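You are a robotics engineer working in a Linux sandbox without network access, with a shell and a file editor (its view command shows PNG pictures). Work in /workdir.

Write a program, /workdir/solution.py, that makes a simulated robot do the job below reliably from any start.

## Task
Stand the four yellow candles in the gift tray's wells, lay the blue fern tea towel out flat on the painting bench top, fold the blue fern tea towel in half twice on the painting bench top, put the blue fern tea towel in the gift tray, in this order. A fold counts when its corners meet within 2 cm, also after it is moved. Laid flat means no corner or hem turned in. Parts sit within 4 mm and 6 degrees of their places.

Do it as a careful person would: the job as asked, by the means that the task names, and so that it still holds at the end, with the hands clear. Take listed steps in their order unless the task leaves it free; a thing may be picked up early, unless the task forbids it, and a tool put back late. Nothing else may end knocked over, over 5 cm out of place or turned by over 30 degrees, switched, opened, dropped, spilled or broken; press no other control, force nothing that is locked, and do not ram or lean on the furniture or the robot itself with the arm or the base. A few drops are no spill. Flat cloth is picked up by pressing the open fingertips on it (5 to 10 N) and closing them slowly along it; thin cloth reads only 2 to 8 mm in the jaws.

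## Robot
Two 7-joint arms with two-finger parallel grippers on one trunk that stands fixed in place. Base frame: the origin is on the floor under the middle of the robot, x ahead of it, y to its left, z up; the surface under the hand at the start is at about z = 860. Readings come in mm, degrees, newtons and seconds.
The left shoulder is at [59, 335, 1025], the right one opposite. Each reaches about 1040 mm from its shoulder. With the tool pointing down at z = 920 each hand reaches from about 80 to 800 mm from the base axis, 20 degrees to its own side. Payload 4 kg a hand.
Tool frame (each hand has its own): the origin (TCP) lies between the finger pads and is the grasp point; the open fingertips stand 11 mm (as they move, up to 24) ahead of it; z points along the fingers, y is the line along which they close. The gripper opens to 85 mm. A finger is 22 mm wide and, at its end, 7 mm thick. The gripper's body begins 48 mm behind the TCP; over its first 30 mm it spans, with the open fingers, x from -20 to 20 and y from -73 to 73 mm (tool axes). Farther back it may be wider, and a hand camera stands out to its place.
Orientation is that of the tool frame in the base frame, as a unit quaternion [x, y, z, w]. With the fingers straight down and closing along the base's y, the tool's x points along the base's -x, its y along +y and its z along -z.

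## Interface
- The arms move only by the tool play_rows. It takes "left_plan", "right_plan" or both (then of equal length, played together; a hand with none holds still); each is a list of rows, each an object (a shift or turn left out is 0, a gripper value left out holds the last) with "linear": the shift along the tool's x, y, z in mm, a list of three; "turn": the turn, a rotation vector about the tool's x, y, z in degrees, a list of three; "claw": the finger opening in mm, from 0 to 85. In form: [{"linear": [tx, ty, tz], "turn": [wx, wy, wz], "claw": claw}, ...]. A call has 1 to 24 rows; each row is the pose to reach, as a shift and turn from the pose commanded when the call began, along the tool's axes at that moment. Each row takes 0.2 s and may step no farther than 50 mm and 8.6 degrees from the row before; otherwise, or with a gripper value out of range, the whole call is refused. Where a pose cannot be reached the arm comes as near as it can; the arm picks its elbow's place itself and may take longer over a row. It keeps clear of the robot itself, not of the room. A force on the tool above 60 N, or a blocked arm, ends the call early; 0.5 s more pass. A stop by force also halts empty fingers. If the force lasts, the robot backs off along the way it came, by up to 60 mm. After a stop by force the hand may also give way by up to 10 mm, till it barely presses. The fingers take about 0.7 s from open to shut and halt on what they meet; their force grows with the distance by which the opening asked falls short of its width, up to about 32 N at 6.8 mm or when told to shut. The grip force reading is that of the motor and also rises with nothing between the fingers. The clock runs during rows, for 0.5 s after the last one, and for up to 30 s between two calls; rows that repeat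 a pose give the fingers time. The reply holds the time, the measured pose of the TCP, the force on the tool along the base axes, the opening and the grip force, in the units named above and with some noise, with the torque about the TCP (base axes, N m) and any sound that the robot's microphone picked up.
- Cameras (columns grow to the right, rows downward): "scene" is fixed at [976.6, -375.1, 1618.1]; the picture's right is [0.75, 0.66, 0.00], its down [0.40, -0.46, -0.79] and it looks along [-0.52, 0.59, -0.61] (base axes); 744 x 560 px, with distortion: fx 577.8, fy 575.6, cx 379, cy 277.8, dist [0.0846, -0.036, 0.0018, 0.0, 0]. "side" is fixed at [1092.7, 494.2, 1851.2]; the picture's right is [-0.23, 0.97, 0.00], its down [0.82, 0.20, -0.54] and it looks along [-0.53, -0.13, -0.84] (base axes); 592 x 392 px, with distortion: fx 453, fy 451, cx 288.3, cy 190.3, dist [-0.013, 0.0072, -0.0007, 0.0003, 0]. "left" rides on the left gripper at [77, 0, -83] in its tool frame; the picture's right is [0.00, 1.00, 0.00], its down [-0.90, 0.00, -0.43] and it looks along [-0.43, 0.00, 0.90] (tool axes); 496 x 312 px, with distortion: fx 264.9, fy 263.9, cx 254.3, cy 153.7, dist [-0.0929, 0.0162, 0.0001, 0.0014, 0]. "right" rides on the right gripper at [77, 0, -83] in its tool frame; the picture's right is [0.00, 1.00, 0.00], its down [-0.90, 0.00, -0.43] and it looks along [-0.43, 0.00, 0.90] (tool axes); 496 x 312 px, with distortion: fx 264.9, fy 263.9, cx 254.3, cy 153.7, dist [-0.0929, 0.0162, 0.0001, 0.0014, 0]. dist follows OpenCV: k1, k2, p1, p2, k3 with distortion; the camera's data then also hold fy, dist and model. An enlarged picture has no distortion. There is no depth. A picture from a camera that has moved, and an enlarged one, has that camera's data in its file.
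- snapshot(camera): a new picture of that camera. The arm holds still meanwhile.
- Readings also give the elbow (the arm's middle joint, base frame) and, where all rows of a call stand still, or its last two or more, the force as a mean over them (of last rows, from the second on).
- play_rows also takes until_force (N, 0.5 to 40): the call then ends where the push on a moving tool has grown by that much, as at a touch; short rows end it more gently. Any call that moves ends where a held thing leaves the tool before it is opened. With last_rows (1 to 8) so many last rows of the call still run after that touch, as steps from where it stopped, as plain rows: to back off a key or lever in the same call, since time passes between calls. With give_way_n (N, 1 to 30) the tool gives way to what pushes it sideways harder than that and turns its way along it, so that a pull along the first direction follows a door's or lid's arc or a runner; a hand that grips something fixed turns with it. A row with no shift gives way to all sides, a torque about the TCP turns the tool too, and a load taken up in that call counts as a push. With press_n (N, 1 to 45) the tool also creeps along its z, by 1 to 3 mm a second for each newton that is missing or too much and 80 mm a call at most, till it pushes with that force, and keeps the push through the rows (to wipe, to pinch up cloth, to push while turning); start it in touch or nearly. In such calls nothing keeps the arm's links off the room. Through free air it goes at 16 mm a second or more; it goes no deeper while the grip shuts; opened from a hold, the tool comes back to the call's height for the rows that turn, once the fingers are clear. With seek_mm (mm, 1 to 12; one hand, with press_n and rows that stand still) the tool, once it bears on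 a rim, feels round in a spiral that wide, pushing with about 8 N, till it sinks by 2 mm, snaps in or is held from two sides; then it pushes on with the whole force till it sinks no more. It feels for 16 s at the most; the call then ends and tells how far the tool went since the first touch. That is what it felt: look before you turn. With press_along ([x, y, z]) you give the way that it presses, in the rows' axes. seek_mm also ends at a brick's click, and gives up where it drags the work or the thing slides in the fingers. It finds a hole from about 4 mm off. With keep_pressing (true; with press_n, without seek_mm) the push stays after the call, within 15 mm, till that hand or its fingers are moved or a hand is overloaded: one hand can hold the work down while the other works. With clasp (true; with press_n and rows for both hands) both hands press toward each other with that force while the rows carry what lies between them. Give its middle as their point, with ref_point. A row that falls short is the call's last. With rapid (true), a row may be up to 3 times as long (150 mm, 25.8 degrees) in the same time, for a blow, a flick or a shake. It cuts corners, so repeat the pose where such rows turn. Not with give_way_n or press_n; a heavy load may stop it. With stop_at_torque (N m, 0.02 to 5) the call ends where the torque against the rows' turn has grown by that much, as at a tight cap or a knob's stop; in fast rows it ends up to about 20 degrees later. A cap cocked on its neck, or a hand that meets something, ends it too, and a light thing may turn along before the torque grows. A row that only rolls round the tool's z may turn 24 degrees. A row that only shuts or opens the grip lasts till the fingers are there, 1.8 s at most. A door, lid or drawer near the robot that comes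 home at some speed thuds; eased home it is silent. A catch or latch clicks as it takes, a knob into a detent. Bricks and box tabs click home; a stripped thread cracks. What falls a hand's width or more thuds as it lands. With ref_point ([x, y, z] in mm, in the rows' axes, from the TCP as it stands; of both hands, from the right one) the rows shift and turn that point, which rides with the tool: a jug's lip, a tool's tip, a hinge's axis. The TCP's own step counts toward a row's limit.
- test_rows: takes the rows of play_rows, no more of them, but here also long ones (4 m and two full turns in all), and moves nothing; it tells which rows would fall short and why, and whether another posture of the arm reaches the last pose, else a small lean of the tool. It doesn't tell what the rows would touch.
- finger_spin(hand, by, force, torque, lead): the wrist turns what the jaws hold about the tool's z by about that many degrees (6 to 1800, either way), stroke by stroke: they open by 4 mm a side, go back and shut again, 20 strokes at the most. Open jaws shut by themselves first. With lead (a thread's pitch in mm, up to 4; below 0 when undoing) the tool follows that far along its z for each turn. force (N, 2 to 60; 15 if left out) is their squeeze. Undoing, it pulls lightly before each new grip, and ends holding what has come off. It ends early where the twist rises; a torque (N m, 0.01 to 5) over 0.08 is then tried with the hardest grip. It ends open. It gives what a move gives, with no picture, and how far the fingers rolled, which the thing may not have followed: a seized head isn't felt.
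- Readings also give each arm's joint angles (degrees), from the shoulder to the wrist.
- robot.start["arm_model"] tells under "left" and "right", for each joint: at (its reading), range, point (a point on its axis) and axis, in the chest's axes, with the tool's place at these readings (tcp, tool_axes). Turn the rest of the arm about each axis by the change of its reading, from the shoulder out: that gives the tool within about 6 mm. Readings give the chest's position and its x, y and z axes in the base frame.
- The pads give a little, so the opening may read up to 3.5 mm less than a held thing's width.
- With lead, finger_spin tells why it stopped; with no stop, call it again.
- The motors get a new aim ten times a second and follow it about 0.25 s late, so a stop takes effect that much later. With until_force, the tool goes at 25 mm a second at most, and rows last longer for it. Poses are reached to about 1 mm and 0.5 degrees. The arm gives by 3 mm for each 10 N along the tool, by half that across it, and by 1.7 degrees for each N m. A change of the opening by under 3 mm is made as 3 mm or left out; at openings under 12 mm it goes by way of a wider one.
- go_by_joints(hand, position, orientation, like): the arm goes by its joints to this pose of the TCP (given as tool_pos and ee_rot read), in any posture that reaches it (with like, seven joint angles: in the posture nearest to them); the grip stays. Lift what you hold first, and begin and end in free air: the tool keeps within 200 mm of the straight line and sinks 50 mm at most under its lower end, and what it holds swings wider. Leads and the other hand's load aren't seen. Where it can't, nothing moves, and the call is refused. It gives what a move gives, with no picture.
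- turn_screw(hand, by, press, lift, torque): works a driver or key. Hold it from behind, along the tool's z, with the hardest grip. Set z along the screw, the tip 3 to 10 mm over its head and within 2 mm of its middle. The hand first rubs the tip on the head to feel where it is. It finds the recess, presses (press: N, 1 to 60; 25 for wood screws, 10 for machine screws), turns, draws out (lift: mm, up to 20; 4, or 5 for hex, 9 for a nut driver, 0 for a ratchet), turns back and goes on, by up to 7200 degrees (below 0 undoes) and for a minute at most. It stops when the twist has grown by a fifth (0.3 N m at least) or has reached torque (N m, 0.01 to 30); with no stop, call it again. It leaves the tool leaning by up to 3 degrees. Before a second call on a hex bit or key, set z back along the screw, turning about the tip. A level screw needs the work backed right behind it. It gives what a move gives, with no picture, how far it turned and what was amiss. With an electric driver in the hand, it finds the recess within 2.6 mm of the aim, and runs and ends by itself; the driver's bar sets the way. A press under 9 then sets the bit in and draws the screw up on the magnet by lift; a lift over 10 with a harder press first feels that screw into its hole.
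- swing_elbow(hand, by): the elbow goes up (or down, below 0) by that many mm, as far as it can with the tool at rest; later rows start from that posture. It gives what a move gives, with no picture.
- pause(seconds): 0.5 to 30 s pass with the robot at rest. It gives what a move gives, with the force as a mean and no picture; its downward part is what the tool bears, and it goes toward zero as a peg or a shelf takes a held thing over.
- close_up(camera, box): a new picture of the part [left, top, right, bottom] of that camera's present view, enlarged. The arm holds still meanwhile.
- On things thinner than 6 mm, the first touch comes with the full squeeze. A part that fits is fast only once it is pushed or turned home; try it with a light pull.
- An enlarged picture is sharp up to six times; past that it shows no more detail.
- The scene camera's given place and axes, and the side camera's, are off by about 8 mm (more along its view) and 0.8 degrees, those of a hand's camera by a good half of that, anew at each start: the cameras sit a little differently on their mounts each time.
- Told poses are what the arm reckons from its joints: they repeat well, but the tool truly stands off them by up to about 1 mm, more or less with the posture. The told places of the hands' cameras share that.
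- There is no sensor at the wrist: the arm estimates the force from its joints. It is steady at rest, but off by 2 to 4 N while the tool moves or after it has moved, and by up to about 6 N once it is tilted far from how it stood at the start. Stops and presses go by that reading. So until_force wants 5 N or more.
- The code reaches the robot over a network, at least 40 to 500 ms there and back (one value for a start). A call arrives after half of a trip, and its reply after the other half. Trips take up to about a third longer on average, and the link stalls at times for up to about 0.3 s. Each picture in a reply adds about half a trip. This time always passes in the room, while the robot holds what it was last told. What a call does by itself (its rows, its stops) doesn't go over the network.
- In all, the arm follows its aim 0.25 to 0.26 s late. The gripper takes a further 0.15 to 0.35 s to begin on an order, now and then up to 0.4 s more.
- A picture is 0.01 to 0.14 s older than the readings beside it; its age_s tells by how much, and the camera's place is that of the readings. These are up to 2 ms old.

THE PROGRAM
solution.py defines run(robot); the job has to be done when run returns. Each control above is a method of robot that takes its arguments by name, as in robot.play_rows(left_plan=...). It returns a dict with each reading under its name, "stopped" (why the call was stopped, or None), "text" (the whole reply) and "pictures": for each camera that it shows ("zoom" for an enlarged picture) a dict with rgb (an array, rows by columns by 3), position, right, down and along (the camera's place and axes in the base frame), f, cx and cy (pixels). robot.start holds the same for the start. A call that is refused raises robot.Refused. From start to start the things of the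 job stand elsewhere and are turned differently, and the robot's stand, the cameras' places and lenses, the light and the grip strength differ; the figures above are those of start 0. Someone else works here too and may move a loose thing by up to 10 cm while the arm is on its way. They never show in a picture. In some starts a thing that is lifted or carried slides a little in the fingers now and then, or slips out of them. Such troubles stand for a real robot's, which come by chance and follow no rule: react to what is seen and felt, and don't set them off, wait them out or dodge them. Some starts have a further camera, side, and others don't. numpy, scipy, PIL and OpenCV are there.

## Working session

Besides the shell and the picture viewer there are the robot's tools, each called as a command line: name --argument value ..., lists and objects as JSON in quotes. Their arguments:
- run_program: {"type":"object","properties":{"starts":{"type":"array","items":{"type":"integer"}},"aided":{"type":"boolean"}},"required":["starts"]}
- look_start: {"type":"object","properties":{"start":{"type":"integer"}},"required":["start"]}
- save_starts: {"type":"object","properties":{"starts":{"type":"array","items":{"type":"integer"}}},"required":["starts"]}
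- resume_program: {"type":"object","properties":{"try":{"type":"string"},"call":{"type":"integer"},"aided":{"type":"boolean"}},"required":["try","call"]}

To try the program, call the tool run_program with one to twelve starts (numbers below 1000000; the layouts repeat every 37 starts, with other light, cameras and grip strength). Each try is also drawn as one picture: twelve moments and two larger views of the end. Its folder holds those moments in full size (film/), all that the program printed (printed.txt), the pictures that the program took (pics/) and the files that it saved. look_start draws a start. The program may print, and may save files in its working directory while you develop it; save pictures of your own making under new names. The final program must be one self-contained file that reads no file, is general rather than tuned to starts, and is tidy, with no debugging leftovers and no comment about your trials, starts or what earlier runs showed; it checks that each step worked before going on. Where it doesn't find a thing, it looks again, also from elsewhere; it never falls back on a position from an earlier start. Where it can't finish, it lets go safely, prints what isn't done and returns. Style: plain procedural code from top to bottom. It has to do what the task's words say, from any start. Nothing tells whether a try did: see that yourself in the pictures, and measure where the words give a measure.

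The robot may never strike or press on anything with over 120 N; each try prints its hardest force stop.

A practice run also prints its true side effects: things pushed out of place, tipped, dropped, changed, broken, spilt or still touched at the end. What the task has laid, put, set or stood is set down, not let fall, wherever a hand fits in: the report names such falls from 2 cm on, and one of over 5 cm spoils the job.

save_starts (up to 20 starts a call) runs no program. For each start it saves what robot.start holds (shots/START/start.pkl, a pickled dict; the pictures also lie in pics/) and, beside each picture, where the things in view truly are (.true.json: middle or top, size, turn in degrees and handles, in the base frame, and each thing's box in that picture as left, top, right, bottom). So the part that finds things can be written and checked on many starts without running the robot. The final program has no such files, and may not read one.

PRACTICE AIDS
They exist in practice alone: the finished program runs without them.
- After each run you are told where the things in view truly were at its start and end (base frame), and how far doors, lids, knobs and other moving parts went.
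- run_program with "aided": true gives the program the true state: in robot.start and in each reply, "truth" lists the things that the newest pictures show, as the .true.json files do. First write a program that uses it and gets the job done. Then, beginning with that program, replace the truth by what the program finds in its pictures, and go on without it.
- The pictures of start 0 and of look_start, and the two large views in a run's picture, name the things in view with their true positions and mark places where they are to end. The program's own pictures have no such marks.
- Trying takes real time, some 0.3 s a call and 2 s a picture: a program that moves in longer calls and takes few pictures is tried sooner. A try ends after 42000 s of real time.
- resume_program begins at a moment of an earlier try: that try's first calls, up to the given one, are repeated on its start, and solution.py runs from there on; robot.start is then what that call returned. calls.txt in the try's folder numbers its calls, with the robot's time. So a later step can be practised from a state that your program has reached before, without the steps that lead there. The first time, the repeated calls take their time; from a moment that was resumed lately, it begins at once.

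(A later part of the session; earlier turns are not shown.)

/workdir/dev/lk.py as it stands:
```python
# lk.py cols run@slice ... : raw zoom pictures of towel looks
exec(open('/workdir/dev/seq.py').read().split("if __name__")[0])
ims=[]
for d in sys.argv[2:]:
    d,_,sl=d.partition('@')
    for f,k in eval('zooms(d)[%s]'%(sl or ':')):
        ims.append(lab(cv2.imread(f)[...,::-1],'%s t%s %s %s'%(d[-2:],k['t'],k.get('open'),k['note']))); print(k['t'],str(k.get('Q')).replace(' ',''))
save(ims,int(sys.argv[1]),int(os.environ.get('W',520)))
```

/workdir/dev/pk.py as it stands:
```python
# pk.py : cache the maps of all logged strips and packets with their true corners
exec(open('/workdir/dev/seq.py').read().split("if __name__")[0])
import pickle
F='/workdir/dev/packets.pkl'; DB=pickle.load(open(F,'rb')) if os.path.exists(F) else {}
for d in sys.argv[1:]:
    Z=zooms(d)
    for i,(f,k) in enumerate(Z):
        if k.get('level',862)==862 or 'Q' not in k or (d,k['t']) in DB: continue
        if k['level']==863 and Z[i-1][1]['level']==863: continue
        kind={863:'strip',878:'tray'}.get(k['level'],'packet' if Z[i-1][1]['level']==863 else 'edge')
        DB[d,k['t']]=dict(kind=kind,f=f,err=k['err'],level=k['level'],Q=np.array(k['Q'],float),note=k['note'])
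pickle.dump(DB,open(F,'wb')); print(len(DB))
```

run_program --starts '[150,154,156,159,161,163,165,167,170,175,179,182]' --aided true

```text
start 150: the program ran to its end; ended at 769 s after 370 calls; force stops 0; side effects: none; picture: runs/068_start150/film.png
truly, at the start (base frame, mm): beeswax votive middle [383.0, 139.0, 898.0], turned 178.0 degrees; beeswax votive middle [492.0, 53.0, 877.0], turned -6.0 degrees; beeswax votive middle [557.0, 63.0, 877.0], turned -3.0 degrees; beeswax votive middle [672.0, 128.0, 877.0], turned -94.0 degrees; blue fern tea towel middle [481.0, -418.0, 877.0], its own corners [[375.0, -457.0, 878.0], [505.0, -483.0, 861.0], [632.0, -387.0, 878.0], [429.0, -333.0, 861.0]], 31% lying open; painting bench top top [790.0, 200.0, 860.0], turned -90.0 degrees; gift tray top [495.0, 347.0, 872.0], turned -90.0 degrees; gift parts board middle [495.0, 280.0, 864.0], turned -90.0 degrees; gift tray middle [495.0, 320.0, 881.0], turned -90.0 degrees; glass muller middle [780.0, -300.0, 910.0], turned 90.0 degrees
truly, at the end (base frame, mm): beeswax votive middle [408.0, 226.0, 902.0], turned 177.0 degrees; beeswax votive middle [583.0, 227.0, 902.0], turned 95.0 degrees; beeswax votive middle [524.0, 226.0, 902.0], turned 125.0 degrees; beeswax votive middle [465.0, 226.0, 902.0], turned -55.0 degrees; blue fern tea towel middle [492.0, 344.0, 876.0], its own corners [[406.0, 281.0, 873.0], [406.0, 281.0, 877.0], [402.0, 280.0, 879.0], [409.0, 287.0, 891.0]], 26% lying open; painting bench top top [790.0, 200.0, 860.0], turned -90.0 degrees; gift tray top [495.0, 347.0, 872.0], turned -90.0 degrees; gift tray middle [495.0, 320.0, 881.0], turned -90.0 degrees; gift parts board middle [495.0, 280.0, 864.0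], turned -90.0 degrees

start 154: the program ran to its end; ended at 1278 s after 574 calls; force stops 0; side effects: none; picture: runs/068_start154/film.png
truly, at the start (base frame, mm): beeswax votive middle [409.0, 206.0, 898.0], turned 77.0 degrees; beeswax votive middle [445.0, 101.0, 877.0], turned -3.0 degrees; beeswax votive middle [527.0, 195.0, 898.0], turned -90.0 degrees; beeswax votive middle [586.0, 167.0, 898.0], turned -23.0 degrees; blue fern tea towel middle [484.0, -358.0, 877.0], its own corners [[435.0, -466.0, 873.0], [530.0, -433.0, 861.0], [603.0, -358.0, 864.0], [471.0, -297.0, 862.0]], 31% lying open; painting bench top top [790.0, 250.0, 860.0], turned -90.0 degrees; gift tray top [495.0, 397.0, 872.0], turned -90.0 degrees; gift parts board middle [495.0, 330.0, 864.0], turned -90.0 degrees; gift tray middle [495.0, 370.0, 881.0], turned -90.0 degrees; glass muller middle [780.0, -250.0, 910.0], turned 90.0 degrees
truly, at the end (base frame, mm): beeswax votive middle [407.0, 279.0, 902.0], turned 80.0 degrees; beeswax votive middle [466.0, 279.0, 902.0], turned -27.0 degrees; beeswax votive middle [524.0, 278.0, 902.0], turned -90.0 degrees; beeswax votive middle [583.0, 278.0, 902.0], turned -24.0 degrees; blue fern tea towel middle [496.0, 399.0, 876.0], its own corners [[405.0, 340.0, 879.0], [412.0, 336.0, 883.0], [408.0, 345.0, 877.0], [407.0, 339.0, 878.0]], 27% lying open; painting bench top top [790.0, 250.0, 860.0], turned -90.0 degrees; gift tray top [495.0, 398.0, 872.0], turned -90.0 degrees; gift tray middle [495.0, 371.0, 881.0], turned -90.0 degrees; gift parts board middle [495.0, 330.0, 864.0], turned -90.0 degrees

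start 156: the program ran to its end; ended at 437 s after 233 calls; force stops 0; side effects: none; picture: runs/068_start156/film.png
truly, at the start (base frame, mm): beeswax votive middle [524.0, 128.0, 898.0], turned 101.0 degrees; beeswax votive middle [714.0, 154.0, 898.0], turned -85.0 degrees; beeswax votive middle [586.0, 136.0, 898.0], turned -40.0 degrees; beeswax votive middle [708.0, 50.0, 877.0], turned 3.0 degrees; blue fern tea towel middle [592.0, -386.0, 876.0], its own corners [[543.0, -487.0, 875.0], [620.0, -446.0, 861.0], [735.0, -353.0, 861.0], [503.0, -295.0, 866.0]], 33% lying open; painting bench top top [890.0, 200.0, 860.0], turned -90.0 degrees; gift tray top [595.0, 347.0, 872.0], turned -90.0 degrees; gift tray middle [595.0, 320.0, 881.0], turned -90.0 degrees; gift parts board middle [595.0, 280.0, 864.0], turned -90.0 degrees
truly, at the end (base frame, mm): beeswax votive middle [508.0, 227.0, 902.0], turned 100.0 degrees; beeswax votive middle [683.0, 227.0, 902.0], turned -84.0 degrees; beeswax votive middle [566.0, 227.0, 902.0], turned -40.0 degrees; beeswax votive middle [624.0, 228.0, 902.0], turned 115.0 degrees; blue fern tea towel middle [586.0, 342.0, 876.0], its own corners [[495.0, 282.0, 878.0], [497.0, 283.0, 876.0], [507.0, 280.0, 892.0], [495.0, 282.0, 880.0]], 26% lying open; painting bench top top [890.0, 200.0, 860.0], turned -90.0 degrees; gift tray top [595.0, 347.0, 872.0], turned -90.0 degrees; gift tray middle [595.0, 320.0, 881.0], turned -90.0 degrees; gift parts board middle [595.0, 280.0, 864.0], turned -90.0 degrees

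start 159: the program ran to its end; ended at 375 s after 201 calls; force stops 0; side effects: none; picture: runs/068_start159/film.png
truly, at the start (base frame, mm): beeswax votive middle [372.0, 247.0, 898.0], turned -161.0 degrees; beeswax votive middle [471.0, 216.0, 898.0], turned 8.0 degrees; beeswax votive middle [527.0, 245.0, 898.0], turned -90.0 degrees; beeswax votive middle [604.0, 261.0, 898.0], turned -19.0 degrees; blue fern tea towel middle [477.0, -299.0, 876.0], its own corners [[419.0, -406.0, 866.0], [500.0, -359.0, 861.0], [611.0, -290.0, 881.0], [441.0, -179.0, 861.0]], 34% lying open; painting bench top top [790.0, 300.0, 860.0], turned -90.0 degrees; gift tray top [495.0, 447.0, 872.0], turned -90.0 degrees; gift tray middle [495.0, 420.0, 881.0], turned -90.0 degrees; gift parts board middle [495.0, 380.0, 864.0], turned -90.0 degrees
truly, at the end (base frame, mm): beeswax votive middle [408.0, 328.0, 902.0], turned -161.0 degrees; beeswax votive middle [466.0, 329.0, 902.0], turned 8.0 degrees; beeswax votive middle [525.0, 328.0, 902.0], turned -90.0 degrees; beeswax votive middle [582.0, 328.0, 902.0], turned -19.0 degrees; blue fern tea towel middle [501.0, 446.0, 876.0], its own corners [[409.0, 386.0, 875.0], [412.0, 388.0, 873.0], [412.0, 389.0, 887.0], [408.0, 391.0, 876.0]], 27% lying open; painting bench top top [790.0, 300.0, 860.0], turned -90.0 degrees; gift tray top [495.0, 447.0, 872.0], turned -90.0 degrees; gift tray middle [495.0, 420.0, 881.0], turned -90.0 degrees; gift parts board middle [495.0, 380.0, 864.0], turned -90.0 degrees

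start 161: the program ran to its end; ended at 1765 s after 763 calls; force stops 0; side effects: none; picture: runs/068_start161/film.png
truly, at the start (base frame, mm): beeswax votive middle [439.0, 132.0, 898.0], turned -32.0 degrees; beeswax votive middle [512.0, 145.0, 898.0], turned -90.0 degrees; beeswax votive middle [577.0, 145.0, 898.0], turned -90.0 degrees; beeswax votive middle [655.0, 118.0, 898.0], turned 36.0 degrees; blue fern tea towel middle [542.0, -433.0, 876.0], its own corners [[451.0, -536.0, 861.0], [580.0, -509.0, 861.0], [700.0, -405.0, 873.0], [531.0, -373.0, 862.0]], 34% lying open; painting bench top top [840.0, 200.0, 860.0], turned -90.0 degrees; gift tray top [545.0, 347.0, 872.0], turned -90.0 degrees; gift tray middle [545.0, 320.0, 881.0], turned -90.0 degrees; gift parts board middle [545.0, 280.0, 864.0], turned -90.0 degrees
truly, at the end (base frame, mm): beeswax votive middle [458.0, 224.0, 902.0], turned -31.0 degrees; beeswax votive middle [517.0, 226.0, 902.0], turned -90.0 degrees; beeswax votive middle [574.0, 225.0, 902.0], turned -91.0 degrees; beeswax votive middle [633.0, 226.0, 902.0], turned 37.0 degrees; blue fern tea towel middle [542.0, 340.0, 876.0], its own corners [[449.0, 283.0, 879.0], [453.0, 282.0, 877.0], [453.0, 290.0, 885.0], [456.0, 280.0, 888.0]], 27% lying open; painting bench top top [840.0, 200.0, 860.0], turned -90.0 degrees; gift tray top [545.0, 346.0, 872.0], turned -90.0 degrees; gift tray middle [545.0, 319.0, 881.0], turned -90.0 degrees; gift parts board middle [545.0, 280.0, 864.0], turned -90.0 degrees

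start 163: the program ran to its end; ended at 1832 s after 758 calls; force stops 0; side effects: none; picture: runs/068_start163/film.png
truly, at the start (base frame, mm): beeswax votive middle [383.0, 359.0, 877.0], turned 2.0 degrees; beeswax votive middle [473.0, 433.0, 898.0], turned -136.0 degrees; beeswax votive middle [527.0, 445.0, 898.0], turned -90.0 degrees; beeswax votive middle [596.0, 421.0, 898.0], turned 150.0 degrees; blue fern tea towel middle [487.0, -90.0, 883.0], its own corners [[417.0, -192.0, 863.0], [541.0, -140.0, 861.0], [614.0, -92.0, 861.0], [465.0, -22.0, 896.0]], 23% lying open; painting bench top top [790.0, 500.0, 860.0], turned -90.0 degrees; gift tray top [495.0, 647.0, 872.0], turned -90.0 degrees; gift parts board middle [495.0, 580.0, 864.0], turned -90.0 degrees; gift tray middle [495.0, 620.0, 881.0], turned -90.0 degrees; glass muller middle [780.0, 0.0, 910.0], turned 90.0 degrees
truly, at the end (base frame, mm): beeswax votive middle [523.0, 526.0, 902.0], turned 63.0 degrees; beeswax votive middle [467.0, 527.0, 902.0], turned -135.0 degrees; beeswax votive middle [408.0, 526.0, 902.0], turned -171.0 degrees; beeswax votive middle [583.0, 525.0, 902.0], turned 151.0 degrees; blue fern tea towel middle [636.0, 0.0, 866.0], its own corners [[603.0, 190.0, 863.0], [664.0, 134.0, 861.0], [598.0, -185.0, 861.0], [579.0, -180.0, 869.0]], 38% lying open; painting bench top top [790.0, 500.0, 860.0], turned -90.0 degrees; gift tray top [495.0, 647.0, 872.0], turned -90.0 degrees; wooden palette middle [736.0, -183.0, 862.0], turned -96.0 degrees; glass muller middle [780.0, 0.0, 910.0], turned 90.0 degrees; wet green brush middle [780.0, -371.0, 865.0], turned -89.0 degrees; rinsing jar middle [940.0, 280.0, 910.0], turned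 90.0 degrees; glass mulling slab middle [970.0, 0.0, 865.0], turned -90.0 degrees; brush spinner crank middle [998.0, -350.0, 906.0], turned to -0.0 degrees (shut 0.0, open 360.0)
truly, parts that move: brush spinner crank turns from 0 (shut) to 360 (open) degrees: -0 at the start, -0 to -0 on the way, -0 at the end

start 165: the program ran to its end; ended at 1338 s after 609 calls; force stops 0; side effects: none; picture: runs/068_start165/film.png
truly, at the start (base frame, mm): beeswax votive middle [398.0, 245.0, 898.0], turned -90.0 degrees; beeswax votive middle [463.0, 245.0, 898.0], turned -90.0 degrees; beeswax votive middle [527.0, 245.0, 898.0], turned -90.0 degrees; beeswax votive middle [619.0, 235.0, 898.0], turned -69.0 degrees; blue fern tea towel middle [480.0, -288.0, 878.0], its own corners [[382.0, -388.0, 863.0], [505.0, -340.0, 861.0], [607.0, -287.0, 866.0], [476.0, -215.0, 861.0]], 28% lying open; painting bench top top [790.0, 300.0, 860.0], turned -90.0 degrees; gift tray top [495.0, 447.0, 872.0], turned -90.0 degrees; gift tray middle [495.0, 420.0, 881.0], turned -90.0 degrees; gift parts board middle [495.0, 380.0, 864.0], turned -90.0 degrees
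truly, at the end (base frame, mm): beeswax votive middle [408.0, 330.0, 902.0], turned -90.0 degrees; beeswax votive middle [466.0, 329.0, 902.0], turned -93.0 degrees; beeswax votive middle [524.0, 329.0, 902.0], turned -61.0 degrees; beeswax votive middle [582.0, 328.0, 902.0], turned -68.0 degrees; blue fern tea towel middle [505.0, 444.0, 876.0], its own corners [[423.0, 393.0, 873.0], [433.0, 400.0, 874.0], [411.0, 382.0, 876.0], [410.0, 385.0, 880.0]], 27% lying open; painting bench top top [790.0, 300.0, 860.0], turned -90.0 degrees; gift tray top [495.0, 448.0, 872.0], turned -90.0 degrees; gift tray middle [495.0, 421.0, 881.0], turned -90.0 degrees; gift parts board middle [495.0, 380.0, 864.0], turned -90.0 degrees

start 167: the program ran to its end; ended at 542 s after 247 calls; force stops 0; side effects: none; picture: runs/068_start167/film.png
truly, at the start (base frame, mm): beeswax votive middle [473.0, 113.0, 898.0], turned 131.0 degrees; beeswax votive middle [549.0, 54.0, 877.0], turned 3.0 degrees; beeswax votive middle [625.0, 120.0, 898.0], turned 98.0 degrees; beeswax votive middle [699.0, 59.0, 877.0], turned 4.0 degrees; blue fern tea towel middle [582.0, -415.0, 882.0], its own corners [[530.0, -513.0, 867.0], [616.0, -485.0, 861.0], [681.0, -407.0, 876.0], [531.0, -413.0, 863.0]], 24% lying open; painting bench top top [890.0, 200.0, 860.0], turned -90.0 degrees; gift tray top [595.0, 347.0, 872.0], turned -90.0 degrees; gift tray middle [595.0, 320.0, 881.0], turned -90.0 degrees; gift parts board middle [595.0, 280.0, 864.0], turned -90.0 degrees
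truly, at the end (base frame, mm): beeswax votive middle [509.0, 229.0, 902.0], turned 130.0 degrees; beeswax votive middle [682.0, 230.0, 902.0], turned 83.0 degrees; beeswax votive middle [624.0, 229.0, 902.0], turned 98.0 degrees; beeswax votive middle [567.0, 228.0, 902.0], turned 56.0 degrees; blue fern tea towel middle [595.0, 350.0, 876.0], its own corners [[507.0, 291.0, 875.0], [507.0, 291.0, 873.0], [505.0, 290.0, 878.0], [504.0, 289.0, 876.0]], 26% lying open; painting bench top top [890.0, 200.0, 860.0], turned -90.0 degrees; gift tray top [595.0, 348.0, 872.0], turned -90.0 degrees; gift tray middle [595.0, 321.0, 881.0], turned -90.0 degrees; gift parts board middle [595.0, 280.0, 864.0], turned -90.0 degrees

start 170: the program ran to its end; ended at 636 s after 287 calls; force stops 0; side effects: none; picture: runs/068_start170/film.png
truly, at the start (base frame, mm): beeswax votive middle [485.0, 76.0, 898.0], turned -142.0 degrees; beeswax votive middle [562.0, 95.0, 898.0], turned -90.0 degrees; beeswax votive middle [627.0, 95.0, 898.0], turned -90.0 degrees; beeswax votive middle [567.0, 1.0, 878.0], turned 176.0 degrees; blue fern tea towel middle [599.0, -401.0, 875.0], its own corners [[476.0, -491.0, 863.0], [624.0, -451.0, 861.0], [733.0, -404.0, 869.0], [543.0, -316.0, 861.0]], 31% lying open; painting bench top top [890.0, 150.0, 860.0], turned -90.0 degrees; gift tray top [595.0, 297.0, 872.0], turned -90.0 degrees; gift tray middle [595.0, 270.0, 881.0], turned -90.0 degrees; gift parts board middle [595.0, 230.0, 864.0], turned -90.0 degrees
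truly, at the end (base frame, mm): beeswax votive middle [508.0, 179.0, 902.0], turned -141.0 degrees; beeswax votive middle [567.0, 178.0, 902.0], turned -90.0 degrees; beeswax votive middle [624.0, 179.0, 902.0], turned -99.0 degrees; beeswax votive middle [682.0, 179.0, 902.0], turned 152.0 degrees; blue fern tea towel middle [600.0, 296.0, 876.0], its own corners [[512.0, 235.0, 874.0], [516.0, 236.0, 873.0], [508.0, 240.0, 881.0], [506.0, 241.0, 879.0]], 27% lying open; painting bench top top [890.0, 150.0, 860.0], turned -90.0 degrees; gift tray top [595.0, 298.0, 872.0], turned -90.0 degrees; gift tray middle [595.0, 271.0, 881.0], turned -90.0 degrees; gift parts board middle [595.0, 230.0, 864.0], turned -90.0 degrees

start 175: the program ran to its end; ended at 597 s after 266 calls; force stops 0; side effects: none; picture: runs/068_start175/film.png
truly, at the start (base frame, mm): beeswax votive middle [490.0, 69.0, 898.0], turned -142.0 degrees; beeswax votive middle [553.0, 73.0, 898.0], turned -45.0 degrees; beeswax votive middle [622.0, 75.0, 898.0], turned 96.0 degrees; beeswax votive middle [692.0, 95.0, 898.0], turned -90.0 degrees; blue fern tea towel middle [593.0, -397.0, 879.0], its own corners [[509.0, -492.0, 880.0], [625.0, -468.0, 861.0], [744.0, -396.0, 861.0], [578.0, -311.0, 871.0]], 27% lying open; painting bench top top [890.0, 150.0, 860.0], turned -90.0 degrees; gift tray top [595.0, 297.0, 872.0], turned -90.0 degrees; gift parts board middle [595.0, 230.0, 864.0], turned -90.0 degrees; gift tray middle [595.0, 270.0, 881.0], turned -90.0 degrees
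truly, at the end (base frame, mm): beeswax votive middle [509.0, 178.0, 902.0], turned -142.0 degrees; beeswax votive middle [567.0, 179.0, 902.0], turned -46.0 degrees; beeswax votive middle [624.0, 178.0, 902.0], turned 97.0 degrees; beeswax votive middle [683.0, 179.0, 902.0], turned -83.0 degrees; blue fern tea towel middle [597.0, 297.0, 876.0], its own corners [[512.0, 234.0, 873.0], [510.0, 236.0, 874.0], [507.0, 233.0, 875.0], [510.0, 237.0, 879.0]], 26% lying open; painting bench top top [890.0, 150.0, 860.0], turned -90.0 degrees; gift tray top [595.0, 297.0, 872.0], turned -90.0 degrees; gift tray middle [595.0, 270.0, 881.0], turned -90.0 degrees; gift parts board middle [595.0, 230.0, 864.0], turned -90.0 degrees

start 179: the program ran to its end; ended at 780 s after 341 calls; force stops 0; side effects: none; picture: runs/068_start179/film.png
truly, at the start (base frame, mm): beeswax votive middle [348.0, 595.0, 898.0], turned -90.0 degrees; beeswax votive middle [419.0, 561.0, 898.0], turned -78.0 degrees; beeswax votive middle [477.0, 595.0, 898.0], turned -90.0 degrees; beeswax votive middle [620.0, 603.0, 877.0], turned -89.0 degrees; blue fern tea towel middle [435.0, 48.0, 881.0], its own corners [[327.0, -41.0, 861.0], [464.0, 10.0, 861.0], [540.0, 64.0, 934.0], [337.0, 95.0, 861.0]], 27% lying open; painting bench top top [740.0, 650.0, 860.0], turned -90.0 degrees; gift tray top [445.0, 797.0, 872.0], turned -90.0 degrees; wooden palette middle [680.0, -30.0, 862.0], turned -86.0 degrees; glass muller middle [730.0, 150.0, 910.0], turned 90.0 degrees; painting bench top far right drawer middle [677.0, -41.0, 730.0], slid to 0.0 (shut 0.0, open 601.0)
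truly, at the end (base frame, mm): beeswax votive middle [358.0, 676.0, 902.0], turned -91.0 degrees; beeswax votive middle [418.0, 676.0, 902.0], turned -78.0 degrees; beeswax votive middle [475.0, 677.0, 902.0], turned -90.0 degrees; beeswax votive middle [533.0, 676.0, 902.0], turned -11.0 degrees; blue fern tea towel middle [453.0, 794.0, 877.0], its own corners [[361.0, 737.0, 874.0], [364.0, 736.0, 873.0], [365.0, 733.0, 877.0], [364.0, 734.0, 876.0]], 26% lying open; painting bench top top [740.0, 650.0, 860.0], turned -90.0 degrees; gift tray top [445.0, 797.0, 872.0], turned -90.0 degrees; gift tray middle [445.0, 770.0, 881.0], turned -90.0 degrees; gift parts board middle [445.0, 730.0, 864.0], turned -90.0 degrees
truly, parts that move: painting bench top far right drawer slides from 0 (shut) to 601 (open) mm: 0 at the start, 0 to 0 on the way, 0 at the end; painting bench top right drawer slides from 0 (shut) to 601 (open) mm: 0 at the start, 0 to 0 on the way, 0 at the end; painting bench top left drawer slides from 0 (shut) to 601 (open) mm: 0 at the start, 0 to 0 on the way, 0 at the end; painting bench bottom right drawer slides from 0 (shut) to 601 (open) mm: 0 at the start, 0 to 0 on the way, 0 at the end; painting bench bottom left drawer slides from 0 (shut) to 601 (open) mm: 0 at the start, 0 to 0 on the way, 0 at the end; painting bench bottom far right drawer slides from 0 (shut) to 601 (open) mm: 0 at the start, 0 to 0 on the way, 0 at the end; brush spinner crank turns from 0 (shut) to 360 (open) degrees: -0 at the start, -0 to -0 on the way, -0 at the end

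start 182: the program ran to its end; ended at 852 s after 367 calls; force stops 0; side effects: none; picture: runs/068_start182/film.png
truly, at the start (base frame, mm): beeswax votive middle [448.0, 195.0, 898.0], turned -90.0 degrees; beeswax votive middle [513.0, 195.0, 898.0], turned -90.0 degrees; beeswax votive middle [577.0, 195.0, 898.0], turned -90.0 degrees; beeswax votive middle [629.0, 169.0, 898.0], turned 72.0 degrees; blue fern tea towel middle [542.0, -369.0, 878.0], its own corners [[464.0, -475.0, 861.0], [569.0, -425.0, 861.0], [673.0, -363.0, 861.0], [469.0, -266.0, 861.0]], 32% lying open; painting bench top top [840.0, 250.0, 860.0], turned -90.0 degrees; gift tray top [545.0, 397.0, 872.0], turned -90.0 degrees; gift parts board middle [545.0, 330.0, 864.0], turned -90.0 degrees; gift tray middle [545.0, 370.0, 881.0], turned -90.0 degrees
truly, at the end (base frame, mm): beeswax votive middle [456.0, 276.0, 902.0], turned -90.0 degrees; beeswax votive middle [516.0, 276.0, 902.0], turned -90.0 degrees; beeswax votive middle [574.0, 276.0, 902.0], turned -90.0 degrees; beeswax votive middle [632.0, 275.0, 902.0], turned 72.0 degrees; blue fern tea towel middle [550.0, 395.0, 878.0], its own corners [[462.0, 328.0, 877.0], [460.0, 342.0, 875.0], [458.0, 337.0, 878.0], [465.0, 331.0, 879.0]], 26% lying open; painting bench top top [840.0, 250.0, 860.0], turned -90.0 degrees; gift tray top [544.0, 397.0, 872.0], turned -90.0 degrees; gift tray middle [544.0, 370.0, 881.0], turned -90.0 degrees; gift parts board middle [545.0, 330.0, 864.0], turned -90.0 degrees
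```

```bash
cd /workdir; python3 dev/sum.py runs/068_start*; python3 dev/pk.py runs/068_start*
```

```text
150: w u w u w u w |t236| .29 D .59 L .86 L .85 L .88 splay .88 s .89 s .88 D ^ .53 L .50 L .88 L .92 OUT 1.0 F1@606 .49 (8,12) f0.64 sl .49 (8,12) f0.43 F2@646 .25 <22> g12 sl .25 <26> g11 sl .25 <26> g10 sc T .25 <19> g11 END768/2856
154: w w w u w |t243| .30 D .58 D .72 D ^ .46 L .45 L .43 D ^ .34 L .57 L .49 L .62 L .92 L .97 s .98 F1@639 .49 (7,15) f0.63 F2@674 .26 <16> g19 .26 D ^ .24 D .25 D ^ .25 D ^ .24 D .25 D ^ .41 L .48 L .80 L .94 L .99 splay .99 s .99 s 1.0 L 1.0 splay 1.0 F1@1126 .49 (8,12) f0.87 F2@1158 !the pleat does not hold bo! .48 (22,12) f0.94 F2@1172 .25 <15> g13 sl .25 <23> g12 sc T .25 <12> g13 END1277/5148
156: w w w u w |t162| .32 D .85 D .95 L .99 splay .98 s .99 F1@282 .50 (9,11) f0.41 F2@312 .26 <20> g14 sl .25 <18> g13 sl .25 <25> g10 sc T .25 <19> g12 END436/1144
159: w w w w |t142| .33 D .80 L .97 s .99 F1@238 .50 (9,18) f0.54 F2@273 .25 <16> g12 sl .25 <22> g10 sc T .25 <14> g11 END375/1016
161: w w w w |t180| .34 D .51 L .47 L .86 L .97 splay .97 L 1.0 F1@383 .49 (13,14) f1.31 U L .54 L .60 L .57 L .99 F1@579 .50 (10,7) f0.67 F2@612 !the pleat does not hold bo! .49 (11,16) f1.64 U L .51 L .48 L .49 D ^ .35 L .61 L .88 L 1.0 F1@889 .50 (7,2) f0.32 F2@922 !the pleat does not hold bo! .49 (9,3) f1.10 F2@939 .27 <37> g26 .27 D ^ .36 L .43 L .46 L .57 L .50 D ^ .33 L .53 L .57 L .97 splay .98 splay .98 s .99 s .99 F1@1393 .50 (15,7) f0.28 F2@1427 !the pleat does not hold bo! .48 (26,6) f1.75 U L !the held thing left the to! .31 D .30 D ^ .40 L .73 L .98 F1@1608 .49 (3,12) f0.96 F2@1643 .25 <14> g16 sl .25 <13> g14 sl .25 <15> g11 sc T .25 <12> g15 END1764/9265
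163: !the candle was missed! w !the candle does not go int! w w u w w |t267| .23 D .41 D ^ .42 L .51 D ^ .58 L .64 L 1.0 F1@506 .50 (15,4) f0.32 F2@541 !the pleat does not hold bo! .45 (20,5) f2.67 U L .61 L .58 L .61 D ^ .44 L .62 L .69 L .78 L .98 splay .98 splay .99 splay .99 F1@916 .50 (6,5) f0.48 F2@954 .26 <25> g17 .26 D ^ .37 L .29 L .32 D ^ .33 L .46 L .30 L .33 D ^ .58 D ^ .59 D .61 D .66 L .79 L 1.0 F1@1453 .51 (15,21) f0.73 F2@1489 !the pleat does not hold bo! .50 (10,21) f1.10 F2@1515 .26 <40> g30 .26 D ^ .40 L .55 L .43 L .50 L .52 D ^ .50 L !the towel is not folded an! END1832/8881
165: w w !the held thing left the to! w !the held thing left the to! w w !the candle has been moved! w |t197| .26 D .59 L .77 L .88 L .95 s .95 s .96 F1@382 .48 (4,11) f0.38 F2@415 .24 <18> g16 .25 D ^ .41 L .48 L .39 L .55 L .64 L .95 splay .95 splay .95 s .96 F1@735 .48 (13,15) f0.67 F2@769 .25 <26> g29 .26 D ^ .44 L .49 L .42 L .52 L !the cloth is not in the fi! .51 L !the cloth is not in the fi! .50 L .52 D ^ .39 L .69 L .91 L .96 s .96 splay .96 F1@1200 .47 (15,3) f0.86 F2@1236 .25 <30> g11 sl .25 <31> g11 sc T .27 <28> g17 END1337/5525
167: w w u w u w |t212| .23 D .51 L .48 L .81 L 1.0 F1@371 .49 (2,6) f0.41 F2@406 .26 <5> g12 sl .25 <5> g11 sl .25 <8> g9 sc T .25 <5> g10 END541/1645
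170: w w w u w |t223| .29 D .55 L .58 D .70 L .98 splay .91 L .99 L 1.0 F1@462 .50 (5,6) f0.74 F2@499 .26 <13> g16 sl .25 <13> g14 sl .25 <17> g11 sc T .26 <13> g13 END634/2019
175: w w w w |t149| .26 D .53 L .68 L .81 L .88 OUT .96 L .95 L .99 splay .99 F1@431 .50 (13,8) f0.73 F2@464 .25 <7> g11 sl .25 <8> g11 sl .25 <13> g10 sc T .25 <7> g10 END596/2120
179: u w w w w |t176| .28 D .35 D ^ .37 L .67 L 1.0 s 1.0 F1@356 .50 (17,9) f0.46 F2@388 .26 <24> g20 .26 D ^ .26 D .26 D ^ .33 L .71 L 1.0 F1@623 .50 (9,3) f0.61 F2@658 .26 <12> g11 sl .25 <16> g10 sc T .25 <6> g11 END779/3001
182: w w w w |t169| .31 D .69 D .91 L !the held thing left the to! !the right hand fell short! .47 D ^ .50 L .61 L 1.0 F1@383 .50 (14,6) f0.45 F2@418 .28 <132> g82 .28 D ^ .26 D .30 D ^ .28 D ^ .38 D .42 L .64 L .98 s .99 F1@700 .50 (15,7) f0.73 F2@741 .25 <16> g13 sl .25 <17> g12 sc T .25 <14> g12 END851/3517
275
```

```bash
cd /workdir; W=400 python3 dev/lk.py 4 runs/068_start165@-6: runs/068_start150@-5:-3 runs/068_start150@-1: runs/068_start156@-5:-3 runs/068_start156@-1: ; grep -n "outline_box\|striped_end\|uneven\|seen\|SEE" runs/068_start165/log.txt | tail -22 | cut -c1-190; grep mounting runs/068_start165/log.txt
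```

```text
1188 [[636,-232,870],[389,-224,871],[387,146,861],[635,140,874]]
1200 [[636,-231,870],[390,-224,871],[387,146,861],[635,140,874]]
1236 [[525,-230,867],[514,-220,864],[524,142,874],[524,142,871]]
1263 [[519,-210,861],[507,-198,862],[528,-220,861],[524,-222,863]]
1291 [[338,-204,858],[350,-192,862],[327,-212,858],[325,-209,861]]
1332 [[423,393,873],[433,400,874],[411,382,876],[410,385,880]]
646 [[527,-325,867],[523,-325,874],[529,48,873],[527,50,861]]
672 [[524,-316,862],[523,-316,866],[522,-322,867],[513,-315,881]]
762 [[406,281,873],[406,281,877],[402,280,879],[409,287,891]]
312 [[662,-353,874],[663,-353,865],[648,21,861],[644,20,871]]
338 [[663,-347,865],[662,-347,863],[665,-337,879],[661,-352,867]]
430 [[495,282,878],[497,283,876],[507,280,892],[495,282,880]]
330:[1188.1/4684]   seen [([388, 142], 1.0), ([389, -225], 1.0), ([635, 142], 1.0), ([635, -230], 0.94)]
331:[1188.1/4684] unevenness -> 12.27
332:[1188.1/4684] unevenness -> 18.75
334:[1200.4/4721] SEE area 0.967 right [4.8, -0.5, -10.6, 1.0, -0.5, -0.3] level 862.0
336:[1200.4/4722]   seen [([387, 143], 1.0), ([388, -224], 1.0), ([636, 142], 1.0), ([634, -229], 0.99)]
337:[1200.4/4722] unevenness -> 12.98
338:[1200.4/4722] unevenness -> 11.99
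343:[1219.6/4824]   seen [([526, 139], 1.0)]
345:[1219.6/4831]   seen [([519, -227], 0.98)]
347:[1236.5/4911] SEE area 0.479 right [4.8, -0.5, -10.6, 1.0, -0.5, -0.3] level 863.0
350:[1236.5/4911] outline_box -> ([459.2, -44.3],[[0.0, 1.0], [1.0, -0.0]],[374.2, 125.9])
351:[1236.5/4911] striped_end -> {place:[460.8, 138.9],out:[-0.0, 1.0],bend:4.82,span:123.78,hem:19.71}
352:[1236.5/4911] striped_end -> {place:[460.2, -228.7],out:[0.0, -1.0],bend:4.66,span:118.75,hem:19.66}
357:[1263.2/5062] SEE area 0.256 right [4.8, -0.5, -10.6, 1.0, -0.5, -0.3] level 865.0
360:[1263.2/5062] outline_box -> ([458.0, -131.5],[[0.02, -1.0], [-1.0, -0.02]],[188.8, 132.7])
361:[1263.2/5062] striped_end -> {place:[460.4, -223.4],out:[0.03, -1.0],bend:4.31,span:123.98,hem:20.01}
365:[1291.6/5192] SEE area 0.257 right [4.8, -0.5, -10.6, 1.0, -0.5, -0.3] level 865.0
368:[1291.6/5192] outline_box -> ([415.4, -145.7],[[-1.0, 0.0], [0.0, 1.0]],[190.0, 133.8])
369:[1291.6/5192] striped_end -> {place:[323.0, -146.6],out:[-1.0, -0.01],bend:3.90,span:123.78,hem:21.26}
379:[1332.0/5511] SEE area 0.271 left [-1.8, -2.0, 9.6, 0.2, 0.0, 0.4] level 878.0
382:[1332.0/5511] outline_box -> ([501.4, 448.7],[[-1.0, 0.01], [0.01, 1.0]],[194.3, 136.6])
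383:[1332.0/5511] striped_end -> {place:[406.2, 449.1],out:[-1.0, -0.01],bend:3.47,span:131.28,hem:20.57}
[16.9/32] mounting_error -> [4.8, -0.5, -10.6, 1.0, -0.5, -0.3]
[32.1/62] mounting_error -> [-1.8, -2.0, 9.6, 0.2, 0.0, 0.4]
```

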